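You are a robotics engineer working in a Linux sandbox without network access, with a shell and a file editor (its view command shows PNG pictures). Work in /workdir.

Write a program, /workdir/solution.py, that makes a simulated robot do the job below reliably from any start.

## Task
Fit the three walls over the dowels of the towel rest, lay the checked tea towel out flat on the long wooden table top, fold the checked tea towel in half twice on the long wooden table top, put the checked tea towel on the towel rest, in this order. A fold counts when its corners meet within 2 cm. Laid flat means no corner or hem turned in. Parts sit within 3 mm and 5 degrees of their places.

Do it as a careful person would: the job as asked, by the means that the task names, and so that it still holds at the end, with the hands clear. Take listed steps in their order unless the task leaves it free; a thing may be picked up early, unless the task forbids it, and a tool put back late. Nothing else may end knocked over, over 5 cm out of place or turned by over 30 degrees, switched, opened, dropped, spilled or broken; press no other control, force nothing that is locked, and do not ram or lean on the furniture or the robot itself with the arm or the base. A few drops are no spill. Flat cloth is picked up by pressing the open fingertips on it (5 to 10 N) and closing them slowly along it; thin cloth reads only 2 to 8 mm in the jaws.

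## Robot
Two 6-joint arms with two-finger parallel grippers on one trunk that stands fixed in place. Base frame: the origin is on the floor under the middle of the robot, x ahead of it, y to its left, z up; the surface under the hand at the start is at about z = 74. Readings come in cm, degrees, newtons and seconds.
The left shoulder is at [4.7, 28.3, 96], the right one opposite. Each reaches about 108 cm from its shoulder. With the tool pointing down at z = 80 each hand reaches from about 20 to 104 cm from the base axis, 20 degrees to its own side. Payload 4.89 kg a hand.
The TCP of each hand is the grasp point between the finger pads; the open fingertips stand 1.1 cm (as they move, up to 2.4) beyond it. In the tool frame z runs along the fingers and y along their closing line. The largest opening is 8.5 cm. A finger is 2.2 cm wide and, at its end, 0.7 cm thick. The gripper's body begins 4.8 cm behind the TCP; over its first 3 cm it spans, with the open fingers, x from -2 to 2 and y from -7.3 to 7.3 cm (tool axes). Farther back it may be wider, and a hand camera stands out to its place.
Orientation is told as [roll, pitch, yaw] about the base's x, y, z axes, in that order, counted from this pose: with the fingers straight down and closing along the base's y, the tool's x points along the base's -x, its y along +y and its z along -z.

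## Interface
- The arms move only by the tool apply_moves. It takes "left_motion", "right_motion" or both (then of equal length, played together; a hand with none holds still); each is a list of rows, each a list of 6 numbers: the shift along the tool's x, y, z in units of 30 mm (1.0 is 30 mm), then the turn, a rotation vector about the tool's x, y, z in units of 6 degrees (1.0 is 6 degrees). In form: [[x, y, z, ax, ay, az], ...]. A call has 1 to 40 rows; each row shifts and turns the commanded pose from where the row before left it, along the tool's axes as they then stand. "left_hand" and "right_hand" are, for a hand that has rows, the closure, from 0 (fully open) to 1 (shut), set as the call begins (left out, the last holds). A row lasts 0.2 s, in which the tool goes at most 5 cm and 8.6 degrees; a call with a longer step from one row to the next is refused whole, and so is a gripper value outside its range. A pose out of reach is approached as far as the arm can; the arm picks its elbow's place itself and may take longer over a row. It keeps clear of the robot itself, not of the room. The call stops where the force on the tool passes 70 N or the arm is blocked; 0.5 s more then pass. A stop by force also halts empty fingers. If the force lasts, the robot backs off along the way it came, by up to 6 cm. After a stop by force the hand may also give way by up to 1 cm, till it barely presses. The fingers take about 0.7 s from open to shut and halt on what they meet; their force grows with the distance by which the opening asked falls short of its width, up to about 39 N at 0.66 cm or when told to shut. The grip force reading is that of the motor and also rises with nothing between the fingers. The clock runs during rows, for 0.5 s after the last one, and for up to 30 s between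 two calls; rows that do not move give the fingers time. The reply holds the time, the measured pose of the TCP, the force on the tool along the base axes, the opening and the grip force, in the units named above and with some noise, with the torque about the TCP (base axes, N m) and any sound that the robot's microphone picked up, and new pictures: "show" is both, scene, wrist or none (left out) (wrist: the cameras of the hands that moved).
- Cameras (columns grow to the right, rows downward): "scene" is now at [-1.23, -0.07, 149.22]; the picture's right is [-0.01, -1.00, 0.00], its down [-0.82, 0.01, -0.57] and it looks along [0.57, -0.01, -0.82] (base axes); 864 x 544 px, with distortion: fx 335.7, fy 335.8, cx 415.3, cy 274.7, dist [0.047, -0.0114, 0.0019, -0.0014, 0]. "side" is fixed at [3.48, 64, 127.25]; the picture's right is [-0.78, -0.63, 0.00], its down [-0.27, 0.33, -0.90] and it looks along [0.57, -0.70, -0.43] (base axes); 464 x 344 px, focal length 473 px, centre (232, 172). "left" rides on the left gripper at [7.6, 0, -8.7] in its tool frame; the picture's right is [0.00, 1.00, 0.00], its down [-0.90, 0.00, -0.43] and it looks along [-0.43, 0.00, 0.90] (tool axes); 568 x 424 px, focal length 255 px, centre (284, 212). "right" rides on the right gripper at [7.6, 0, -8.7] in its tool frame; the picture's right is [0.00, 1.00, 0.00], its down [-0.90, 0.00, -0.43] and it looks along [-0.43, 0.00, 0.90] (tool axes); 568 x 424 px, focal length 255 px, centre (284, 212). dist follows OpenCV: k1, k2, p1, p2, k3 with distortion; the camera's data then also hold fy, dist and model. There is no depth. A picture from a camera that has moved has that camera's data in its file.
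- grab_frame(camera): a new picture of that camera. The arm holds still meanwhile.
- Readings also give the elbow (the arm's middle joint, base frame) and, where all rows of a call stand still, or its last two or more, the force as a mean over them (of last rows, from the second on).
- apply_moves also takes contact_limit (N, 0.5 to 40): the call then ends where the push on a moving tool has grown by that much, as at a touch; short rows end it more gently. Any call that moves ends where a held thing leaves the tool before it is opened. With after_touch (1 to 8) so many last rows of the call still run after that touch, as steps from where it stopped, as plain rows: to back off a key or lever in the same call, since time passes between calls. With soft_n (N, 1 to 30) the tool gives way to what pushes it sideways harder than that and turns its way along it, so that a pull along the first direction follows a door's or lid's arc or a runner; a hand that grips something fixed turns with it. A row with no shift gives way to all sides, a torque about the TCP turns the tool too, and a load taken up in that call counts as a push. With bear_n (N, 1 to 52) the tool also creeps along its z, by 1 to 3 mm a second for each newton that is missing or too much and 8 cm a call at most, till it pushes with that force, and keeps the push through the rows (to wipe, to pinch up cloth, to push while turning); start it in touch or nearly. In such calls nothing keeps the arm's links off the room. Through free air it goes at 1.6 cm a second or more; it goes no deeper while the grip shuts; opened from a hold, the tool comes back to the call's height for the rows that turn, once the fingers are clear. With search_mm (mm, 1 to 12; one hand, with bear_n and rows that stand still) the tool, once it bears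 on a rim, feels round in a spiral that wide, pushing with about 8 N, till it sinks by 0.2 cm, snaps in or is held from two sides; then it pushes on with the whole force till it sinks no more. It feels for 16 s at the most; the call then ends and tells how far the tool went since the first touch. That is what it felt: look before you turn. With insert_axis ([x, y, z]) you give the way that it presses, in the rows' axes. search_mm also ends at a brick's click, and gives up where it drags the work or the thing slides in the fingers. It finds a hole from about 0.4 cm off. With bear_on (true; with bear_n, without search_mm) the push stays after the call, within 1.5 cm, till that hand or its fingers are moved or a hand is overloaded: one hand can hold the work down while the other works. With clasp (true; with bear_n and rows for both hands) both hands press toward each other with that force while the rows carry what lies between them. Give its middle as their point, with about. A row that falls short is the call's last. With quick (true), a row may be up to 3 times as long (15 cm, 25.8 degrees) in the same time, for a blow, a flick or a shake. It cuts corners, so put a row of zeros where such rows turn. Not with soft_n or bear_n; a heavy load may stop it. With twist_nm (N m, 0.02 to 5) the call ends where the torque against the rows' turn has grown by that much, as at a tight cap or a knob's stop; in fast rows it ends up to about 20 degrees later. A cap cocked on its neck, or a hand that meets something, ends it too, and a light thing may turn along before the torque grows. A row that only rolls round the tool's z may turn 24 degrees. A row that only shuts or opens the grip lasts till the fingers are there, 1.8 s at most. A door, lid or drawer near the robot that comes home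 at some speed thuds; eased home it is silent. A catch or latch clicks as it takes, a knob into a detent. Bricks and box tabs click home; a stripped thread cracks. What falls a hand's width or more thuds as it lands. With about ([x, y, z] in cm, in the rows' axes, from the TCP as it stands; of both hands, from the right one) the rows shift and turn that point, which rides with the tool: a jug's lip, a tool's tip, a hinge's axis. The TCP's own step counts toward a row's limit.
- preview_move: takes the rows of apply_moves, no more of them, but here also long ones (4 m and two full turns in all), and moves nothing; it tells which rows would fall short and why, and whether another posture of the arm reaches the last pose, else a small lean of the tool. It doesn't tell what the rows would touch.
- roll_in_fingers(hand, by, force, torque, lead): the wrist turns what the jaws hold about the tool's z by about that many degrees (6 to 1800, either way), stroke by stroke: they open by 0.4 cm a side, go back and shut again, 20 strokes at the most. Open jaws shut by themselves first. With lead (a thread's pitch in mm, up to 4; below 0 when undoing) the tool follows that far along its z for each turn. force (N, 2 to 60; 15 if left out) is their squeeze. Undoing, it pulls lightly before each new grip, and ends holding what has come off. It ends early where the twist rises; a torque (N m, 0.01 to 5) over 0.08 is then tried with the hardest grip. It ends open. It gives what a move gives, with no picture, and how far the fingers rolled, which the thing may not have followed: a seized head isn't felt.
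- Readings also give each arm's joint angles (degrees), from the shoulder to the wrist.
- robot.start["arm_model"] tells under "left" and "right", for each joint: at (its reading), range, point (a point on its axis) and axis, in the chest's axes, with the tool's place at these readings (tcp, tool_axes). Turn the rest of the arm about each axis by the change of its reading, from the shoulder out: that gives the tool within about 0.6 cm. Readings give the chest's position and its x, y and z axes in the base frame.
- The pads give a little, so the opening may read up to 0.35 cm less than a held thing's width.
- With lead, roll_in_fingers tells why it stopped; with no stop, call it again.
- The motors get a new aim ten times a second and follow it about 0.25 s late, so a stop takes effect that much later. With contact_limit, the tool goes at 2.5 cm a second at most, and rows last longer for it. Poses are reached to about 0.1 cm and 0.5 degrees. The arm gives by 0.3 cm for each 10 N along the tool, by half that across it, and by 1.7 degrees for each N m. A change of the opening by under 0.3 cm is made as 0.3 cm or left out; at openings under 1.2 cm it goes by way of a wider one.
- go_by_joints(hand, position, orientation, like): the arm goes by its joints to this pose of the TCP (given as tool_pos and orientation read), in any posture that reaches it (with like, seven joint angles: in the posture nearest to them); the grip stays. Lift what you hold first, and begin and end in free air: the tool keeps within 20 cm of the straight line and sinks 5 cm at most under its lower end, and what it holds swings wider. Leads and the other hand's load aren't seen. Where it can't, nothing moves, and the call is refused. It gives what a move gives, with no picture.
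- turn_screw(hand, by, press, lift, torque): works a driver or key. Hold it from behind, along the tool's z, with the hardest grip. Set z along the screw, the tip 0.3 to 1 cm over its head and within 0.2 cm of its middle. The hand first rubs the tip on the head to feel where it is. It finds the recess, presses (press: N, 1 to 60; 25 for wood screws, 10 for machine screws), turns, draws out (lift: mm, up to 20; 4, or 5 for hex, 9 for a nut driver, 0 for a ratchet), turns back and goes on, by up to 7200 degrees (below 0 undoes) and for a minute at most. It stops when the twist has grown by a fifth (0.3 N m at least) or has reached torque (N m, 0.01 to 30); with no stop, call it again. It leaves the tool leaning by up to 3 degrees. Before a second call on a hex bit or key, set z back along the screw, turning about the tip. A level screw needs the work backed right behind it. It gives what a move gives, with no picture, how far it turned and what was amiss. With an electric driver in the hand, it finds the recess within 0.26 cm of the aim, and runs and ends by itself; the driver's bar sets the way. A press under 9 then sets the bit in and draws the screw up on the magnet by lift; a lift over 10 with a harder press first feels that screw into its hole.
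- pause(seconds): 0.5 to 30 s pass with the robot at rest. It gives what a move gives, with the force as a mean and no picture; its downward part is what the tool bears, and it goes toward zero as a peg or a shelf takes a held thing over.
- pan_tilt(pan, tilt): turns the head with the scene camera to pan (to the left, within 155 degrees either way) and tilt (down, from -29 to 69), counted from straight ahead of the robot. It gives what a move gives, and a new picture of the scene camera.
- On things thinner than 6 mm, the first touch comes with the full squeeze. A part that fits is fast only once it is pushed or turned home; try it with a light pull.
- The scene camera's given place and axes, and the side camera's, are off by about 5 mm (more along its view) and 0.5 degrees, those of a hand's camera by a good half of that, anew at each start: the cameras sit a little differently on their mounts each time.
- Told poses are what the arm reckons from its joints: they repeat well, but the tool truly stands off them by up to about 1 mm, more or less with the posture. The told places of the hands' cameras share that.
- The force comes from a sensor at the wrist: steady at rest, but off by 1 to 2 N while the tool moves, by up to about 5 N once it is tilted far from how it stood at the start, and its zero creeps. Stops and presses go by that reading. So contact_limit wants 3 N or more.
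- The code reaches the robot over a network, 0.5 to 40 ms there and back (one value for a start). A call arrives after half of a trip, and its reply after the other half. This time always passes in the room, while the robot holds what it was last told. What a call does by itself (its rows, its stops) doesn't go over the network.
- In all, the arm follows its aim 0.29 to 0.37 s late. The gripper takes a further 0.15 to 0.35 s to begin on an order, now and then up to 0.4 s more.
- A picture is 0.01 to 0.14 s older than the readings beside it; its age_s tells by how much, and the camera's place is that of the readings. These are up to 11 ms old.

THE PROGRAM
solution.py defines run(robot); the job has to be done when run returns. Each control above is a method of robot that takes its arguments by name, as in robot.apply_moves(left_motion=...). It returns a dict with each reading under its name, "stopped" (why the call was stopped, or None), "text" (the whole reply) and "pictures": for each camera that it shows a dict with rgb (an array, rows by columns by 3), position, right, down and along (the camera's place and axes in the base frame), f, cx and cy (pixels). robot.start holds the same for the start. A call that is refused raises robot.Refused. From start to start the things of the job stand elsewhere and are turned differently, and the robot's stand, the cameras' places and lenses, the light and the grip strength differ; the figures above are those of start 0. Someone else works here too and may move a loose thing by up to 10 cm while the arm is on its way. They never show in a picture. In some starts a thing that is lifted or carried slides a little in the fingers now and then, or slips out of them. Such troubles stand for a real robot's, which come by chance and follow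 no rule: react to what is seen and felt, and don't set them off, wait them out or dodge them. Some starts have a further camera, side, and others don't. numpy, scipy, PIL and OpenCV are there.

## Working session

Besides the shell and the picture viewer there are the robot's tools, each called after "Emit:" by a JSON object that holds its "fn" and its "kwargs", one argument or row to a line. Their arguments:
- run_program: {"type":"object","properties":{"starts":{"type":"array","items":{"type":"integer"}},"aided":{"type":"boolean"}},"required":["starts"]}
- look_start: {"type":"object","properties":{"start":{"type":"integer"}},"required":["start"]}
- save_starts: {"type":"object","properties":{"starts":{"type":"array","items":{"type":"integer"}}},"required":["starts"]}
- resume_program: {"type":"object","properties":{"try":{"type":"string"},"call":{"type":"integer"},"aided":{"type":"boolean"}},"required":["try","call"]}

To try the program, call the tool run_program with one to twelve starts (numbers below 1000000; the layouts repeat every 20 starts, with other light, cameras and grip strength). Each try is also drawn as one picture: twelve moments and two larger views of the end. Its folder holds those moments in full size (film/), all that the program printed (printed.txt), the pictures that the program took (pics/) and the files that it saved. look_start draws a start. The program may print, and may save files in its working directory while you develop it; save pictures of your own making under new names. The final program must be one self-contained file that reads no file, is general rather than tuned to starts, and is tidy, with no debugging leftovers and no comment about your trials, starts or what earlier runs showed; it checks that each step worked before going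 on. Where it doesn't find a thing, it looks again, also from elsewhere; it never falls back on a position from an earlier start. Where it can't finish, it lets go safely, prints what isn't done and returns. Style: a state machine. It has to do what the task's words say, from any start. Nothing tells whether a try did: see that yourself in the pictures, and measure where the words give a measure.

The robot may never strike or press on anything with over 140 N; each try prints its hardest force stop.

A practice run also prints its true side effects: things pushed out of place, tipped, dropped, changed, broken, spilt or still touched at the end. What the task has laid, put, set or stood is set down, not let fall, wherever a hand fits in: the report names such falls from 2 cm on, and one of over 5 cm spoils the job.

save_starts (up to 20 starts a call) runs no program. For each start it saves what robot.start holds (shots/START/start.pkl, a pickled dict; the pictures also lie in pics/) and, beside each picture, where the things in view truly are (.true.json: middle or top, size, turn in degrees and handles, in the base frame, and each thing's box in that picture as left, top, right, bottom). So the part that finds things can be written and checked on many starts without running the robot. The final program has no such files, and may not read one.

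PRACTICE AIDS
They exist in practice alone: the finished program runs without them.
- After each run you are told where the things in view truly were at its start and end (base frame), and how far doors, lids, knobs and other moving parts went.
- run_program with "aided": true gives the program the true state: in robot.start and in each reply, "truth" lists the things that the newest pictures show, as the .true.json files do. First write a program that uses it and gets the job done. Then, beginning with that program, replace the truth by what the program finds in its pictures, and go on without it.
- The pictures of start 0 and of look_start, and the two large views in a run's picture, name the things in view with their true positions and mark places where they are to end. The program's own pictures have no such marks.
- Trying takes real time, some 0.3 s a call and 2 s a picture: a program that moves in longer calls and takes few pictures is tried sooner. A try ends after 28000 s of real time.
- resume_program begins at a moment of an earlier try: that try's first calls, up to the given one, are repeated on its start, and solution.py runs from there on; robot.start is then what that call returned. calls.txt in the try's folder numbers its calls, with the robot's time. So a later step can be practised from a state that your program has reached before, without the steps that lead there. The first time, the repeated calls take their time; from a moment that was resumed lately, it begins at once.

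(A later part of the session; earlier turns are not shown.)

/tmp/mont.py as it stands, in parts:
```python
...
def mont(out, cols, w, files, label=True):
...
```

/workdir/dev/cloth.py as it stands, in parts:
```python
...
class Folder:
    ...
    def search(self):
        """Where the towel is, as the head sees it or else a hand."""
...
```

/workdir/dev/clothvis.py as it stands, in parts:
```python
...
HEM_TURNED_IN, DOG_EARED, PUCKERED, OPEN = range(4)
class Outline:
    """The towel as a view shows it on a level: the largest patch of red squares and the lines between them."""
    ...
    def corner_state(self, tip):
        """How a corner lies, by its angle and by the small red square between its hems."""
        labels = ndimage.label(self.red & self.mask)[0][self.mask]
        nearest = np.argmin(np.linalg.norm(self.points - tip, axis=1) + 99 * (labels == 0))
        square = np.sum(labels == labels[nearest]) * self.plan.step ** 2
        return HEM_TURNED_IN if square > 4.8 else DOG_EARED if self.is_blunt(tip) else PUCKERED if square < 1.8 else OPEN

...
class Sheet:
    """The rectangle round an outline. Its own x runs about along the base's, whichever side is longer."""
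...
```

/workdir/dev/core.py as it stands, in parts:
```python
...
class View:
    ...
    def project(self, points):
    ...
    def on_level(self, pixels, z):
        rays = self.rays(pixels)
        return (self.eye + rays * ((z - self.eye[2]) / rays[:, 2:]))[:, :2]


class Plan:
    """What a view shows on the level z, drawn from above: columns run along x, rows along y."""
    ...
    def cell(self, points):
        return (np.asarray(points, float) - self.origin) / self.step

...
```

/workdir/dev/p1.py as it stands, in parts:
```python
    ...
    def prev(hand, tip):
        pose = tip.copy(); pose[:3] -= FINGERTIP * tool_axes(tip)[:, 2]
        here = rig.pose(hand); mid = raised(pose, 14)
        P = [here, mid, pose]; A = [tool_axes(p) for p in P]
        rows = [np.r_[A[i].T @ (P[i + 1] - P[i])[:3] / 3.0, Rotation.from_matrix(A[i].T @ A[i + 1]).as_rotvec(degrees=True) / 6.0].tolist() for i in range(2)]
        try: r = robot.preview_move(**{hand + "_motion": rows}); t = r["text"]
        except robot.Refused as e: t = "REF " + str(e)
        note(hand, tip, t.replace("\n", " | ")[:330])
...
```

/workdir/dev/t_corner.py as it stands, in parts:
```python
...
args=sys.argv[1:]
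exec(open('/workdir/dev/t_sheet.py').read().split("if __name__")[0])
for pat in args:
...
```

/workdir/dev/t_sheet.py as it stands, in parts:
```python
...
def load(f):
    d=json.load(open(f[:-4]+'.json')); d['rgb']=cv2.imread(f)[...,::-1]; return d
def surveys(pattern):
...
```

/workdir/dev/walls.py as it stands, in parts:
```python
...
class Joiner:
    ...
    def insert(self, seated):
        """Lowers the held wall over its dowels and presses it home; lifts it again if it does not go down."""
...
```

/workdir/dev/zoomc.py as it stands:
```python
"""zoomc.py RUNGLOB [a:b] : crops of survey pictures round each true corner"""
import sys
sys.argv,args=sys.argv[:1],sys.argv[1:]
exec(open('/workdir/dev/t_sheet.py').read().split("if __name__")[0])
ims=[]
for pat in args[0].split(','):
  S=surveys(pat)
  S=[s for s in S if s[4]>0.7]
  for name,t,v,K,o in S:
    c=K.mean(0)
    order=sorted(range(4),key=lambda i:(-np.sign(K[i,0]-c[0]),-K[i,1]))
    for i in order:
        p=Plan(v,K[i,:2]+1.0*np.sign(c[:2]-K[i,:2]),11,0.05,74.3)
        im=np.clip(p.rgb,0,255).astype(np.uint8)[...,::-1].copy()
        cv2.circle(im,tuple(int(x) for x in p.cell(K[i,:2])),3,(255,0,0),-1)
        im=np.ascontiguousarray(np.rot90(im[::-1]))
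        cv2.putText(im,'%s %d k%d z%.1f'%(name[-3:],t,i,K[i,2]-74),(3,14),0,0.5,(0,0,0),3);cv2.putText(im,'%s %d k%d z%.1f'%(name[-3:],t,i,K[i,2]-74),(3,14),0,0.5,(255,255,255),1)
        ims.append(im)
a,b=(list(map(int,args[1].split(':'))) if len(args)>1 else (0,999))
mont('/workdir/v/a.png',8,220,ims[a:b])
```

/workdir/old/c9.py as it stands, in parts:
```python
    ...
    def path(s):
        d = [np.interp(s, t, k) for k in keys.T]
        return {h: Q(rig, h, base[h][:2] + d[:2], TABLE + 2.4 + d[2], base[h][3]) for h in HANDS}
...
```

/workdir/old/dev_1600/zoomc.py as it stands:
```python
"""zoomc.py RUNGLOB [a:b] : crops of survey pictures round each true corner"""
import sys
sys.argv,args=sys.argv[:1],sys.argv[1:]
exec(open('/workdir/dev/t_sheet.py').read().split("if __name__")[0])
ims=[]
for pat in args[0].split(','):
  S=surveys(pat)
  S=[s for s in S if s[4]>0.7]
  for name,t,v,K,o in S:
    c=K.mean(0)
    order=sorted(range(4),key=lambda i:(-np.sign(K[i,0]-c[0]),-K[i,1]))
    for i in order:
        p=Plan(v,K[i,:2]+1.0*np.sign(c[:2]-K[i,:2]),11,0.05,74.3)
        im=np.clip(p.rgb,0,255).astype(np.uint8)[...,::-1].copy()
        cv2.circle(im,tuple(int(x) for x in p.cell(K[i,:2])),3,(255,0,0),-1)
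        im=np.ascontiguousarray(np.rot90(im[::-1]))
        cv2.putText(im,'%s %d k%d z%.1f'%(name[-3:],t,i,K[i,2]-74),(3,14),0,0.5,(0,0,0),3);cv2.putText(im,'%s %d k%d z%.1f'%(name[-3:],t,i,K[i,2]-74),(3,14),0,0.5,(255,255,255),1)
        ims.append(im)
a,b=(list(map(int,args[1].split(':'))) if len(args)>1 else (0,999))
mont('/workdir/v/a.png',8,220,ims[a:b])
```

View /workdir/v/a.png

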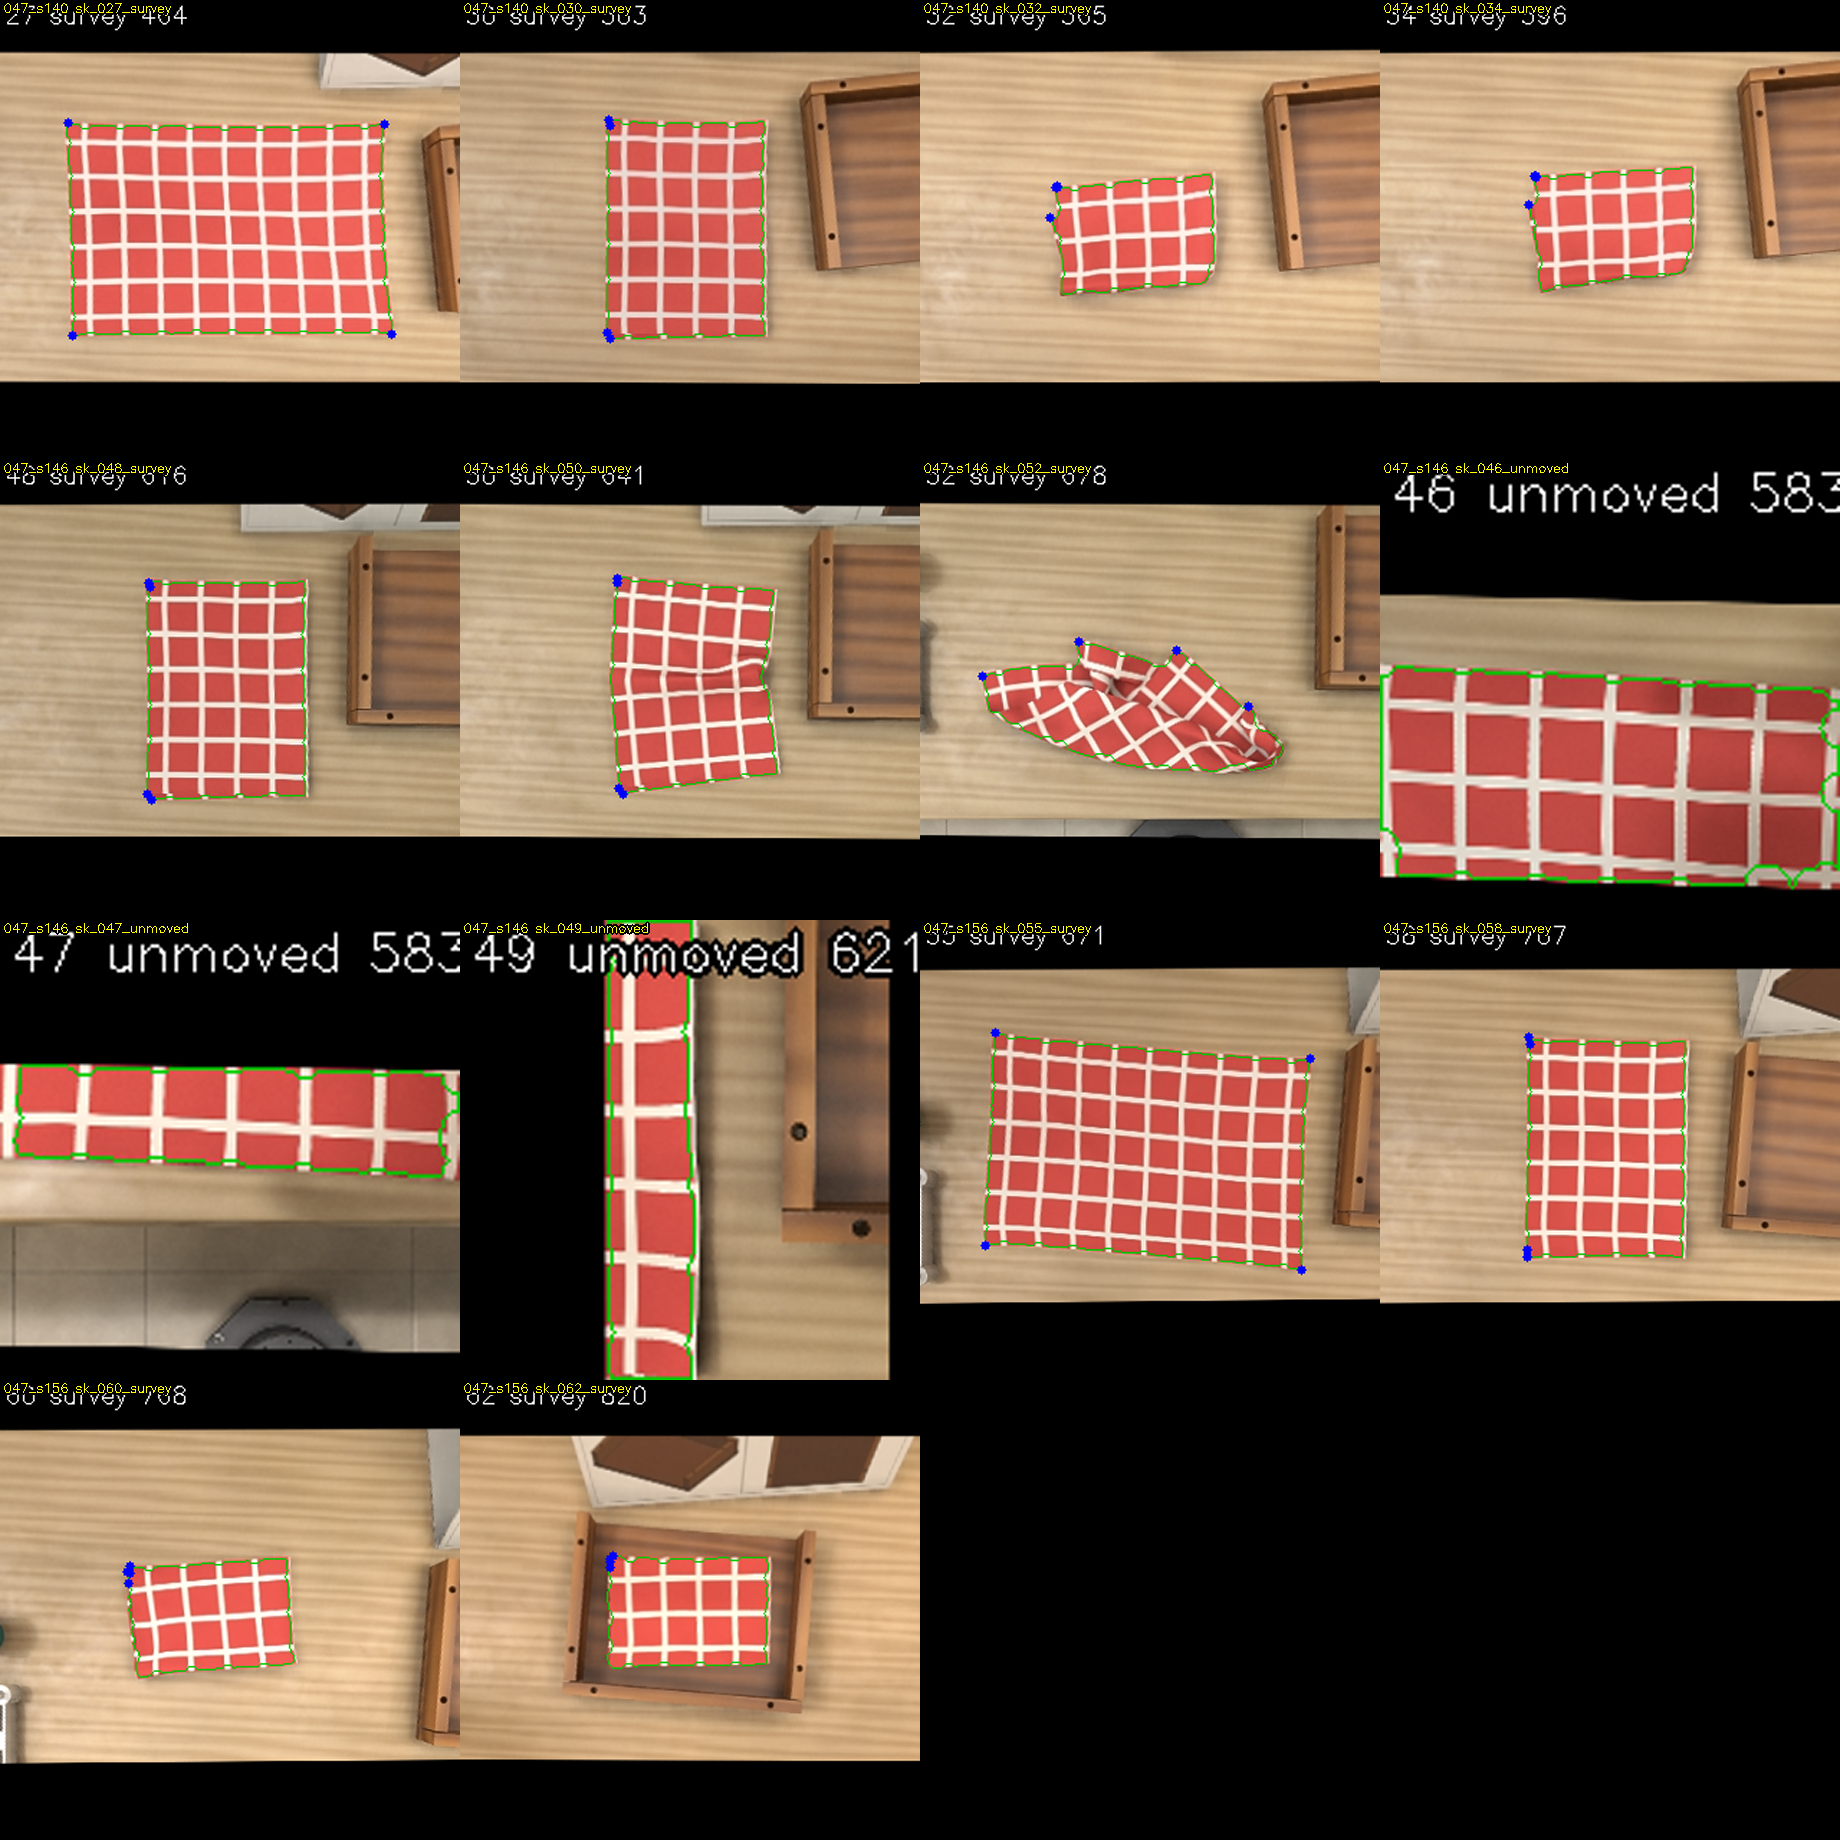

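```bash
cd /workdir && cat > dev/shear.py <<'E'
import sys,re,glob,numpy as np,ast
np.set_printoptions(precision=1,suppress=True,linewidth=200)
for d in sorted(sum([glob.glob(f'/workdir/runs/{r}_*') for r in sys.argv[1].split(',')],[])):
    try: L=open(d+'/log.txt').read().split('\n')
    except: continue
    last=None; prev=None; hist=[]
    for l in L:
        if 'STATE' in l and 'survey' not in l and 'check' not in l:
            last=l.split('STATE')[1].strip()
        m=re.search(r'(seen|hanging).*?(\[\[.*\]\]) ([\d.]+) ([\d.]+)',l)
        if m:
            K=np.array(ast.literal_eval(m.group(2))); D=lambda i,j:np.linalg.norm((K[i]-K[j])[:2])
            e=D(0,2)-D(1,3)
            if last=='fold_across':
                print(d.split('/')[-1],m.group(1),'hist',hist[-5:],'-> half %.1f'%e, 'k0 at',np.sign(prev[0,:2]-prev[:,:2].mean(0)))
                if m.group(1)=='seen': last=None
            elif m.group(1)=='seen': prev=K; hist.append('%s %.1f'%((last or '')[:6],e))
E
python3 dev/shear.py 042,043,044,045,046,047
```

```text
042_start41 hanging hist ['open_o 17.4', 'lay_ag 2.5', 'lay_ag 1.0', 'lay_ag 0.6', 'smooth -0.2'] -> half 0.3 k0 at [ 1. -1.]
042_start42 hanging hist ['fit_wa 1.7', 'draw_o 13.3', 'double 36.9', 'open_o 2.0', 'smooth 1.0'] -> half 1.7 k0 at [-1. -1.]
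042_start42 seen hist ['fit_wa 1.7', 'draw_o 13.3', 'double 36.9', 'open_o 2.0', 'smooth 1.0'] -> half 1.5 k0 at [-1. -1.]
042_start46 hanging hist ['draw_o 24.2', 'double 14.4', 'open_o 5.7', 'lay_ag 1.6', 'smooth 0.5'] -> half 1.3 k0 at [-1.  1.]
042_start46 seen hist ['draw_o 24.2', 'double 14.4', 'open_o 5.7', 'lay_ag 1.6', 'smooth 0.5'] -> half 0.9 k0 at [-1.  1.]
042_start59 hanging hist ['draw_o -21.9', 'double -30.6', 'open_o -0.3', 'lay_ag 0.4', 'smooth -0.3'] -> half 0.5 k0 at [ 1. -1.]
042_start59 seen hist ['draw_o -21.9', 'double -30.6', 'open_o -0.3', 'lay_ag 0.4', 'smooth -0.3'] -> half 0.1 k0 at [ 1. -1.]
042_start59 hanging hist ['put_to -0.4', 'draw_o 3.6', 'double 27.7', 'open_o 1.5', 'smooth 0.8'] -> half 1.8 k0 at [-1.  1.]
042_start59 seen hist ['put_to -0.4', 'draw_o 3.6', 'double 27.7', 'open_o 1.5', 'smooth 0.8'] -> half 1.3 k0 at [-1.  1.]
043_start61 hanging hist ['put_to 2.8', 'smooth 2.8', 'smooth 2.6', 'put_to 2.6', 'smooth 0.8'] -> half 1.6 k0 at [-1. -1.]
044_start90 hanging hist ['draw_o -13.0', 'double 28.5', 'open_o -1.5', 'lay_ag -0.2', 'smooth 0.1'] -> half 0.9 k0 at [ 1. -1.]
044_start90 seen hist ['draw_o -13.0', 'double 28.5', 'open_o -1.5', 'lay_ag -0.2', 'smooth 0.1'] -> half 0.2 k0 at [ 1. -1.]
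044_start97 hanging hist ['draw_o 13.0', 'double 37.9', 'open_o 3.3', 'lay_ag 2.5', 'smooth 1.1'] -> half 0.5 k0 at [-1.  1.]
044_start97 seen hist ['draw_o 13.0', 'double 37.9', 'open_o 3.3', 'lay_ag 2.5', 'smooth 1.1'] -> half 0.8 k0 at [-1.  1.]
046_start119 hanging hist ['smooth -0.1', 'lay_ag 0.1', 'lay_ag 1.4', 'smooth 0.9', 'smooth -0.3'] -> half 0.6 k0 at [ 1. -1.]
046_start119 seen hist ['smooth -0.1', 'lay_ag 0.1', 'lay_ag 1.4', 'smooth 0.9', 'smooth -0.3'] -> half 0.2 k0 at [ 1. -1.]
046_start123 hanging hist ['double 26.0', 'open_o 3.3', 'lay_ag 2.5', 'lay_ag 1.3', 'smooth 1.2'] -> half 1.6 k0 at [ 1. -1.]
046_start123 seen hist ['double 26.0', 'open_o 3.3', 'lay_ag 2.5', 'lay_ag 1.3', 'smooth 1.2'] -> half 1.4 k0 at [ 1. -1.]
046_start125 hanging hist ['lay_ag 1.8', 'draw_o 35.8', 'double 30.4', 'open_o 1.1', 'smooth 0.7'] -> half 1.2 k0 at [-1. -1.]
046_start125 seen hist ['lay_ag 1.8', 'draw_o 35.8', 'double 30.4', 'open_o 1.1', 'smooth 0.7'] -> half 1.0 k0 at [-1. -1.]
046_start128 hanging hist ['fit_wa -2.6', 'draw_o 9.4', 'double 29.8', 'open_o -0.7', 'smooth 0.4'] -> half 0.8 k0 at [-1. -1.]
046_start128 seen hist ['fit_wa -2.6', 'draw_o 9.4', 'double 29.8', 'open_o -0.7', 'smooth 0.4'] -> half 0.5 k0 at [-1. -1.]
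046_start131 hanging hist ['open_o 7.4', 'lay_ag 1.6', 'lay_ag 1.4', 'lay_ag 1.5', 'smooth 0.1'] -> half 0.9 k0 at [ 1. -1.]
046_start131 seen hist ['open_o 7.4', 'lay_ag 1.6', 'lay_ag 1.4', 'lay_ag 1.5', 'smooth 0.1'] -> half 0.4 k0 at [ 1. -1.]
047_start140 hanging hist ['double 29.7', 'open_o -0.4', 'pull_d 4.8', 'pull_h 1.4', 'pull_h 1.4'] -> half 1.7 k0 at [-1. -1.]
047_start140 seen hist ['double 29.7', 'open_o -0.4', 'pull_d 4.8', 'pull_h 1.4', 'pull_h 1.4'] -> half 1.6 k0 at [-1. -1.]
047_start146 hanging hist ['pull_d 3.4', 'lay_ag 0.9', 'pull_d 4.7', 'pull_h 1.6', 'pull_h 1.1'] -> half 1.5 k0 at [-1. -1.]
047_start146 seen hist ['pull_d 3.4', 'lay_ag 0.9', 'pull_d 4.7', 'pull_h 1.6', 'pull_h 1.1'] -> half 1.5 k0 at [-1. -1.]
047_start156 hanging hist ['pull_h 2.2', 'lay_ag 1.1', 'lay_ag 0.8', 'pull_d 4.4', 'pull_h 1.8'] -> half 2.2 k0 at [-1. -1.]
047_start156 seen hist ['pull_h 2.2', 'lay_ag 1.1', 'lay_ag 0.8', 'pull_d 4.4', 'pull_h 1.8'] -> half 1.9 k0 at [-1. -1.]
```

```bash
cd /workdir && cat > dev/ears.py <<'E'
import sys,re,glob,numpy as np,ast
np.set_printoptions(precision=1,suppress=True,linewidth=200)
for d in sorted(sum([glob.glob(f'/workdir/runs/{r}_*') for r in sys.argv[1].split(',')],[])):
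    try: L=open(d+'/log.txt').read().split('\n')
    except: continue
    last=None; K2=None; out=None
    for i,l in enumerate(L):
        if 'STATE' in l and 'survey' not in l and 'check' not in l:
            last=l.split('STATE')[1].strip()
            if last in('draw_out','fold_across','undo_folds') and out: print(out,'=>',last); out=None
        if 'stretched' in l and last=='double_over': span=float(l.split()[l.split().index('stretched')+1])
        if 'flap' in l and 'SETBACK' not in l: flap=float(l.split('flap')[1].split()[0])
        m=re.search(r'seen (\[\[.*\]\]) ([\d.]+) ([\d.]+)',l)
        if m:
            K=np.array(ast.literal_eval(m.group(1)))
            if last=='double_over':
                a,b=K[:,1].argmin(),K[:,1].argmax(); free=[k for k in range(4) if k not in(a,b)]
                base='%s span %.0f held R%d L%d free '%(d.split('/')[-1].replace('start',''),span,a,b)+' '.join('k%d(out %.0f z%.1f)'%(k,K[k,0]-K[[a,b],0].mean(),K[k,2]-74) for k in free)
                if abs(a-b)!=2: print(base,'NOT DIAGONAL')
            elif last=='open_out':
                c=K.mean(0); o=sorted(range(4),key=lambda k:(K[k,0]>c[0],K[k,1]))
                st=[x for x in L[i:i+5] if 'corners' in x]
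                out=base+' flap %+.0f -> %s open %s %s'%(flap,' '.join('k%d:%.1f'%(k,K[k,2]-74) for k in o),m.group(2),st[0].split('corners')[1][:13] if st else '')
            elif out and last=='lay_again': out+=' L'
    if out: print(out)
E
python3 dev/ears.py 042,043,044,045,046,047
```

```text
042_40 span 47 held R1 L3 free k0(out 22 z0.1) k2(out 22 z0.1) flap -39 -> k2:0.1 k3:1.0 k1:2.0 k0:1.3 open 0.77  L L => draw_out
042_40 span 50 held R2 L0 free k1(out 18 z0.1) k3(out 18 z1.0) flap -34 -> k1:1.8 k0:0.8 k2:0.4 k3:0.1 open 0.88  L
042_41 span 45 held R0 L2 free k1(out 25 z0.8) k3(out 17 z1.7) flap -43 -> k3:1.7 k2:0.3 k0:0.3 k1:0.6 open 0.85  L L L => fold_across
042_42 span 53 held R0 L2 free k1(out 20 z0.5) k3(out 23 z0.1) flap +36 -> k0:0.1 k1:0.1 k3:0.1 k2:1.8 open 0.93  => fold_across
042_42 span 51 held R2 L0 free k1(out 16 z0.1) k3(out 17 z1.4) flap +34 -> k2:0.1 k3:0.1 k1:0.2 k0:0.8 open 0.79  L L L L L => draw_out
042_46 span 43 held R3 L2 free k0(out 13 z0.3) k1(out -9 z0.1) NOT DIAGONAL
042_46 span 49 held R2 L0 free k1(out -3 z3.1) k3(out 16 z0.2) flap -27 -> k1:0.3 k0:0.1 k2:0.6 k3:0.1 open 0.90  L => fold_across
042_46 span 54 held R2 L0 free k1(out 23 z0.1) k3(out 11 z0.1) flap +38 -> k2:0.9 k3:0.1 k1:0.1 k0:0.1 open 0.83 
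042_59 span 51 held R3 L1 free k0(out 22 z1.2) k2(out 21 z0.1) flap +35 -> k3:0.3 k2:0.1 k0:1.2 k1:0.1 open 0.86  L => fold_across
042_59 span 50 held R2 L0 free k1(out 15 z0.5) k3(out 21 z0.1) flap -32 -> k1:0.1 k0:0.1 k2:1.3 k3:0.2 open 0.96  => fold_across
043_61 span 53 held R0 L2 free k1(out 21 z0.9) k3(out 23 z0.1) flap +33 -> k0:0.1 k1:0.1 k3:0.4 k2:1.0 open 0.95  => fold_across
043_64 span 49 held R0 L2 free k1(out 23 z0.1) k3(out 16 z0.1) flap +44 -> k0:0.5 k1:0.1 k3:0.3 k2:0.2 open 0.91  => draw_out
043_64 span 47 held R2 L0 free k1(out 8 z0.1) k3(out 22 z0.1) flap -29 -> k1:0.1 k0:0.1 k2:0.3 k3:0.1 open 0.89 
043_66 span 52 held R2 L0 free k1(out 17 z0.5) k3(out 21 z1.2) flap -30 -> k1:0.1 k0:0.1 k2:1.3 k3:2.2 open 0.91  => draw_out
043_66 span 52 held R2 L0 free k1(out 23 z0.6) k3(out 21 z1.1) flap +34 -> k2:0.1 k3:0.1 k1:0.1 k0:0.1 open 0.88 
043_70 span 50 held R0 L2 free k1(out 24 z1.2) k3(out 19 z0.1) flap -32 -> k3:0.4 k2:0.1 k0:1.7 k1:1.4 open 0.82  => draw_out
043_70 span 53 held R0 L2 free k1(out 22 z1.1) k3(out 23 z0.1) flap -38 -> k3:0.4 k2:0.1 k0:1.4 k1:0.5 open 0.79 
043_77 span 50 held R3 L1 free k0(out 22 z0.9) k2(out 0 z0.1) flap +42 -> k3:0.4 k2:0.2 k0:1.6 k1:1.1 open 0.72  => draw_out
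043_77 span 47 held R0 L2 free k1(out 7 z0.1) k3(out 25 z0.1) flap +35 -> k0:0.5 k1:0.1 k3:0.1 k2:0.1 open 0.86  => draw_out
043_78 span 48 held R3 L1 free k0(out 20 z0.8) k2(out 25 z0.1) flap +40 -> k3:1.3 k2:0.1 k0:2.0 k1:0.9 open 0.90  => draw_out
043_78 span 54 held R1 L3 free k0(out 19 z0.1) k2(out 21 z0.1) flap -30 -> k2:0.1 k3:0.1 k1:0.1 k0:0.1 open 0.88 
044_81 span 53 held R0 L2 free k1(out 22 z1.4) k3(out 24 z0.1) flap +32 -> k0:0.1 k1:0.3 k3:0.6 k2:1.0 open 0.89  L L L L L => draw_out
044_83 span 53 held R0 L2 free k1(out 24 z0.2) k3(out 6 z0.1) flap -34 -> k3:2.6 k2:0.1 k0:0.9 k1:0.1 open 0.83  L L L L L => draw_out
044_86 span 48 held R1 L3 free k0(out 19 z0.1) k2(out 22 z0.1) flap +37 -> k1:0.1 k0:0.1 k2:0.1 k3:0.1 open 0.80  L L L L => draw_out
044_86 span 51 held R0 L2 free k1(out 19 z0.1) k3(out 22 z0.2) flap -32 -> k3:1.0 k2:0.1 k0:0.6 k1:0.1 open 0.86  L
044_90 span 54 held R0 L2 free k1(out 22 z2.6) k3(out 20 z0.1) flap -30 -> k3:0.2 k2:0.1 k0:0.1 k1:0.5 open 0.94  L => fold_across
044_97 span 39 held R3 L2 free k0(out -25 z0.3) k1(out -19 z0.1) NOT DIAGONAL
044_97 span 49 held R2 L0 free k1(out 17 z0.1) k3(out 20 z1.6) flap -45 -> k1:1.5 k0:0.1 k2:1.6 k3:2.4 open 0.89  L => fold_across
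044_98 span 53 held R3 L1 free k0(out 23 z0.6) k2(out 20 z0.6) flap -28 -> k0:0.1 k1:0.8 k3:0.1 k2:1.3 open 0.94  L L L L L => draw_out
044_98 span 53 held R3 L1 free k0(out 23 z0.9) k2(out 24 z0.3) flap -34 -> k0:0.1 k1:0.1 k3:0.1 k2:0.1 open 0.90  L
045_101 span 53 held R0 L2 free k1(out 20 z1.7) k3(out 23 z0.1) flap +33 -> k0:0.1 k1:0.4 k3:0.1 k2:1.9 open 0.88 
045_104 span 52 held R0 L2 free k1(out 24 z0.1) k3(out 23 z0.1) flap -32 -> k3:0.1 k2:0.3 k0:3.6 k1:0.1 open 0.79  L L L L L
045_105 span 45 held R3 L1 free k0(out 16 z0.5) k2(out 20 z0.2) flap -29 -> k0:0.1 k1:0.1 k3:0.1 k2:2.4 open 0.82  L L L L => draw_out
045_107 span 47 held R1 L3 free k0(out 18 z0.1) k2(out 12 z0.1) flap -19 -> k2:0.5 k3:0.1 k1:0.1 k0:1.8 open 0.89  L L L
045_111 span 53 held R0 L2 free k1(out 22 z0.2) k3(out 22 z0.1) flap +32 -> k0:0.1 k1:0.1 k3:0.1 k2:1.9 open 0.85  L L L L L
045_112 span 53 held R0 L2 free k1(out 22 z0.9) k3(out 23 z0.1) flap -36 -> k3:0.1 k2:0.1 k0:0.2 k1:1.0 open 0.86  L L L L L
046_114 span 52 held R0 L2 free k1(out 18 z0.4) k3(out 21 z0.1) flap +33 -> k0:0.4 k1:0.1 k3:0.2 k2:0.4 open 0.85  L L L L => draw_out
046_114 span 50 held R0 L2 free k1(out 20 z0.5) k3(out 17 z0.1) flap +30 -> k0:0.1 k1:0.1 k3:0.1 k2:0.1 open 0.92  L
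046_119 span 50 held R0 L2 free k1(out 21 z1.2) k3(out 15 z0.1) flap -33 -> k3:0.1 k2:0.3 k0:0.1 k1:0.1 open 0.91  L L L L L => fold_across
046_123 span 47 held R0 L2 free k1(out 19 z1.2) k3(out 11 z0.1) flap -37 -> k3:0.9 k2:0.1 k0:0.3 k1:2.5 open 0.92  L L => fold_across
046_125 span 52 held R0 L2 free k1(out 21 z0.3) k3(out 24 z0.1) flap +33 -> k0:0.1 k1:0.1 k3:0.1 k2:0.4 open 0.93  L L L L L => draw_out
046_125 span 51 held R0 L2 free k1(out 21 z1.2) k3(out 19 z0.1) flap +28 -> k0:0.1 k1:0.1 k3:0.5 k2:1.9 open 0.94  => fold_across
046_128 span 52 held R0 L2 free k1(out 24 z0.4) k3(out 23 z0.1) flap +31 -> k0:0.1 k1:0.1 k3:0.1 k2:1.9 open 0.94  => fold_across
046_128 span 52 held R0 L2 free k1(out 24 z0.2) k3(out 20 z0.1) flap -34 -> k3:0.1 k2:0.1 k0:1.1 k1:0.2 open 0.83  L
046_131 span 52 held R0 L2 free k1(out 22 z0.7) k3(out 23 z0.1) flap -36 -> k3:0.1 k2:0.1 k0:0.1 k1:0.5 open 0.86  L L L => fold_across
047_140 span 53 held R0 L2 free k1(out 23 z0.1) k3(out 23 z0.1) flap +30 -> k0:0.1 k1:0.1 k3:0.2 k2:1.7 open 0.97  [3, 3, 3, 3] => fold_across
047_140 span 50 held R2 L0 free k1(out 19 z0.8) k3(out 22 z0.7) flap +37 -> k2:0.1 k3:0.1 k1:0.1 k0:0.1 open 0.90  [3, 3, 2, 0] L
047_142 span 51 held R2 L0 free k1(out 19 z0.1) k3(out 19 z0.1) flap -30 -> k1:1.8 k0:0.6 k2:0.1 k3:0.1 open 0.90  [1, 3, 0, 3] L L => draw_out
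047_146 span 49 held R0 L2 free k1(out 19 z0.4) k3(out 24 z0.1) flap +34 -> k0:0.1 k1:0.1 k3:0.1 k2:1.9 open 0.94  [3, 1, 3, 3] L L => fold_across
047_146 span 52 held R2 L0 free k1(out 21 z0.1) k3(out 23 z0.5) flap -30 -> k1:1.4 k0:1.4 k2:0.2 k3:0.5 open 0.86  [1, 3, 2, 3] L L => draw_out
047_150 span 52 held R2 L0 free k1(out 17 z0.1) k3(out 21 z0.1) flap +29 -> k2:0.3 k3:0.2 k1:0.1 k0:2.0 open 0.88  [3, 3, 3, 3] L L L L
047_153 span 52 held R0 L2 free k1(out 25 z1.4) k3(out 16 z0.1) flap -33 -> k3:0.6 k2:0.3 k0:0.1 k1:1.3 open 0.90  [0, 3, 0, 3] L L L => draw_out
047_153 span 37 held R2 L3 free k0(out -1 z1.5) k1(out -1 z0.1) NOT DIAGONAL
047_153 span 51 held R0 L2 free k1(out 19 z1.2) k3(out 16 z0.1) flap -30 -> k3:2.1 k2:0.8 k0:1.0 k1:1.7 open 0.88  [1, 3, 0, 3] L L => draw_out
047_156 span 49 held R0 L2 free k1(out 19 z0.4) k3(out 23 z0.1) flap +35 -> k0:0.1 k1:0.1 k3:0.2 k2:1.2 open 0.95  [3, 3, 0, 3] L L => fold_across
```

```bash
cd /workdir && cat dev/t_sheet.py && python3 dev/zoomc.py 047_start142,047_start146,047_start153 && python3 -c "
import cv2; im=cv2.imread('/workdir/v/a.png'); print(im.shape)"
```

```text
"""surveys of earlier runs with the true corners: python3 dev/t_sheet.py RUNGLOB"""
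import pickle,glob,sys,json,re,ast
src=''.join(open(f'/workdir/dev/{p}.py').read() for p in ['core','wallvis','walls','clothvis'])
exec(compile(src,'all.py','exec'))
np.set_printoptions(precision=1,suppress=True,linewidth=250)
sys.path.insert(0,'/workdir/dev'); from mont import mont
def load(f):
    d=json.load(open(f[:-4]+'.json')); d['rgb']=cv2.imread(f)[...,::-1]; return d
def surveys(pattern):
    out=[]
    for d in sorted(glob.glob(f'/workdir/runs/{pattern}')):
        fix={h:np.zeros(6) for h in HANDS}; seen=[]
        for l in open(d+'/log.txt'):
            m=re.search(r'calibrated (\w+) \[([^\]]*)\]',l)
            if m: fix[m.group(1)]=np.array(m.group(2).split(),float)
            m=re.search(r'\| *([\d.]+)\] +seen (\[\[.*\]\]) ([\d.]+)',l)
            if m: seen.append((float(m.group(1)),np.array(ast.literal_eval(m.group(2))),float(m.group(3))))
        times={int(l.split()[0]):float(l.split()[1]) for l in open(d+'/calls.txt') if l.split()[0].isdigit()}
        pics=[(f,load(f)) for f in sorted(glob.glob(d+'/pics/*.png')) if 'scene' not in f and 'side' not in f]
        pics=[(f,p) for f,p in pics if p['position'][2]>TABLE+47]
        pics=[(f,p) for f,p in pics if Outline(View(p,rows=ABOVE_FINGERS),(55,20),110).area>100][-len(seen):] if seen else []
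        for (f,p),(t,K,o) in zip(pics,seen):
            out.append((d.split('/')[-1],t,View(p,fix['left' if 'left' in f else 'right'],ABOVE_FINGERS),K,o))
    return out
if __name__=='__main__':
    S=surveys(sys.argv[1]); pickle.dump([(a,t,v.picture,K,o) for a,t,v,K,o in S],open('/workdir/v/surveys_%s.pkl'%sys.argv[1][:3],'wb')); print(len(S))
(2420, 1760, 3)
```

```bash
cd /workdir && cat > dev/zoomd.py <<'E'
"""zoomd.py RUNGLOB : crops round corners that are not OPEN or stand high"""
import sys
sys.argv,args=sys.argv[:1],sys.argv[1:]
exec(open('/workdir/dev/t_sheet.py').read().split("if __name__")[0])
ims=[]
for pat in args[0].split(','):
  S=[s for s in surveys(pat) if s[4]>0.7]
  for name,t,v,K,o in S:
    c=K.mean(0); O=Outline(v,c,90); sh=Sheet(O)
    for i in range(4):
        tip=sh.corners[np.linalg.norm(sh.corners-K[i,:2],axis=1).argmin()]; st=O.corner_state(tip)
        if st==OPEN and K[i,2]<75.0: continue
        p=Plan(v,K[i,:2]+1.0*np.sign(c[:2]-K[i,:2]),11,0.05,74.3)
        im=np.clip(p.rgb,0,255).astype(np.uint8)[...,::-1].copy()
        cv2.circle(im,tuple(int(x) for x in p.cell(v.on_level(v.project(K[i:i+1]),74.3)[0])),3,(255,0,0),-1)
        im=np.ascontiguousarray(np.rot90(im[::-1]))
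        T='%s %d k%d z%.1f s%d'%(name[-3:],t,i,K[i,2]-74,st)
        cv2.putText(im,T,(3,14),0,0.5,(0,0,0),3);cv2.putText(im,T,(3,14),0,0.5,(255,255,255),1)
        ims.append(im)
a,b=(list(map(int,args[1].split(':'))) if len(args)>1 else (0,999))
print(len(ims)); mont('/workdir/v/a.png',9,200,ims[a:b])
E
python3 dev/zoomd.py "047_*"
```

```text
49
```

View /workdir/v/a.png

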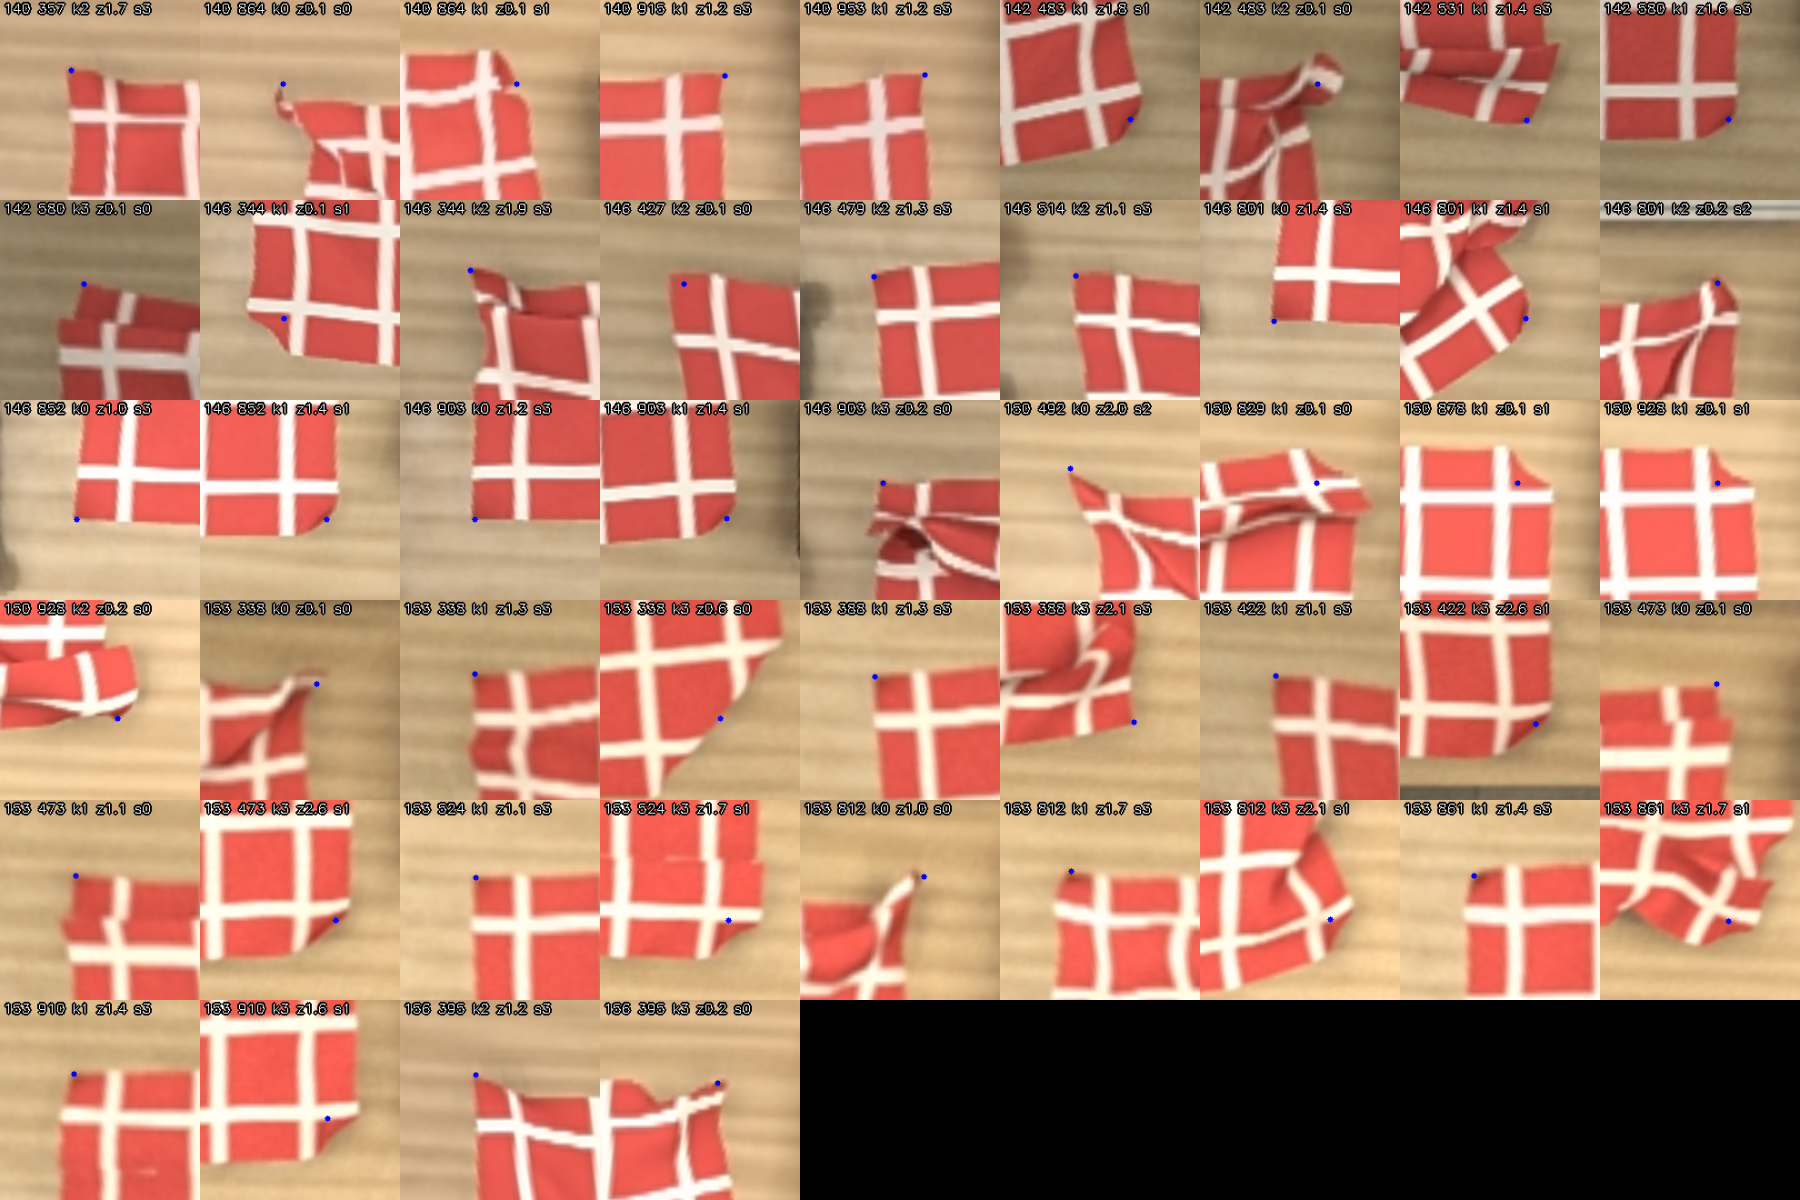

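```bash
cd /workdir && cat > dev/tent.py <<'E'
import sys,glob,re,json,cv2,numpy as np
sys.path.insert(0,'/workdir/dev'); from mont import mont
ims=[]
for r in sys.argv[1].split(','):
    d='/workdir/runs/'+r
    ts=[(float(re.match(r'\[ *\d+\| *([\d.]+)',l).group(1)),l) for l in open(d+'/log.txt') if re.match(r'\[ *\d+\| *([\d.]+)',l)]
    pics=[(f,json.load(open(f[:-4]+'.json'))) for f in sorted(glob.glob(d+'/pics/*left.png'))]
    # leaning left camera close to the table
    sel=[f for f,p in pics if abs(p['along'][2])<0.99 and p['position'][2]<95 and abs(p['right'][0])>0.8 and abs(p['along'][1])>0.1 and int(f.split('/')[-1][:3])>5]
    print(r,[s.split('/')[-1] for s in sel][-6:],[round(json.load(open(s[:-4]+'.json'))['along'][2],2) for s in sel][-6:])
E
python3 dev/tent.py 047_start140,047_start156,046_start128,046_start123; ls runs/047_start156/pics | tail -30 | tr '\n' ' '; tail -45 runs/047_start156/calls.txt | cut -c1-100
```

```text
047_start140 ['332_left.png', '392_left.png'] [-0.38, -0.33]
047_start156 ['462_left.png', '491_left.png'] [-0.38, -0.34]
046_start128 ['282_left.png', '435_left.png', '460_left.png', '464_left.png', '470_left.png', '473_left.png'] [-0.33, -0.78, -0.78, -0.89, -0.89, -0.89]
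046_start123 ['364_left.png', '368_left.png', '372_left.png', '375_left.png', '429_left.png', '459_left.png'] [-0.78, -0.89, -0.89, -0.89, -0.38, -0.33]
434_left.json 434_left.png 436_left.json 436_left.png 437_right.json 437_right.png 446_scene.json 446_scene.png 452_left.json 452_left.png 454_right.json 454_right.png 462_left.json 462_left.png 469_scene.json 469_scene.png 477_right.json 477_right.png 480_left.json 480_left.png 482_right.json 482_right.png 491_left.json 491_left.png 498_right.json 498_right.png 505_right.json 505_right.png 507_right.json 507_right.png 415 728.8 s grab_frame
416 734.4 s apply_moves
417 736.1 s apply_moves
418 738.5 s apply_moves
419 742.7 s apply_moves
420 743.9 s apply_moves
421 744.0 s grab_frame
422 747.8 s apply_moves
423 750.2 s apply_moves
424 752.1 s apply_moves
425 753.3 s apply_moves
426 756.0 s apply_moves
427 759.9 s apply_moves
428 763.7 s apply_moves
429 763.7 s grab_frame
430 765.6 s apply_moves
431 768.4 s apply_moves
432 768.5 s grab_frame
433 773.0 s apply_moves
434 773.0 s grab_frame
435 774.8 s apply_moves
436 776.9 s apply_moves
437 778.5 s apply_moves
438 780.5 s apply_moves
439 781.5 s apply_moves
440 784.1 s apply_moves
441 786.9 s apply_moves
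442 787.0 s grab_frame
443 788.4 s apply_moves
444 790.2 s apply_moves
445 792.7 s apply_moves
446 795.3 s apply_moves
447 800.3 s apply_moves
448 801.5 s apply_moves
449 801.6 s grab_frame
450 805.7 s apply_moves
451 807.7 s apply_moves
452 809.6 s apply_moves
453 811.7 s apply_moves
454 816.1 s apply_moves
455 819.7 s apply_moves
456 819.8 s grab_frame
457 821.6 s apply_moves
458 821.7 s grab_frame
459 823.3 s apply_moves
```

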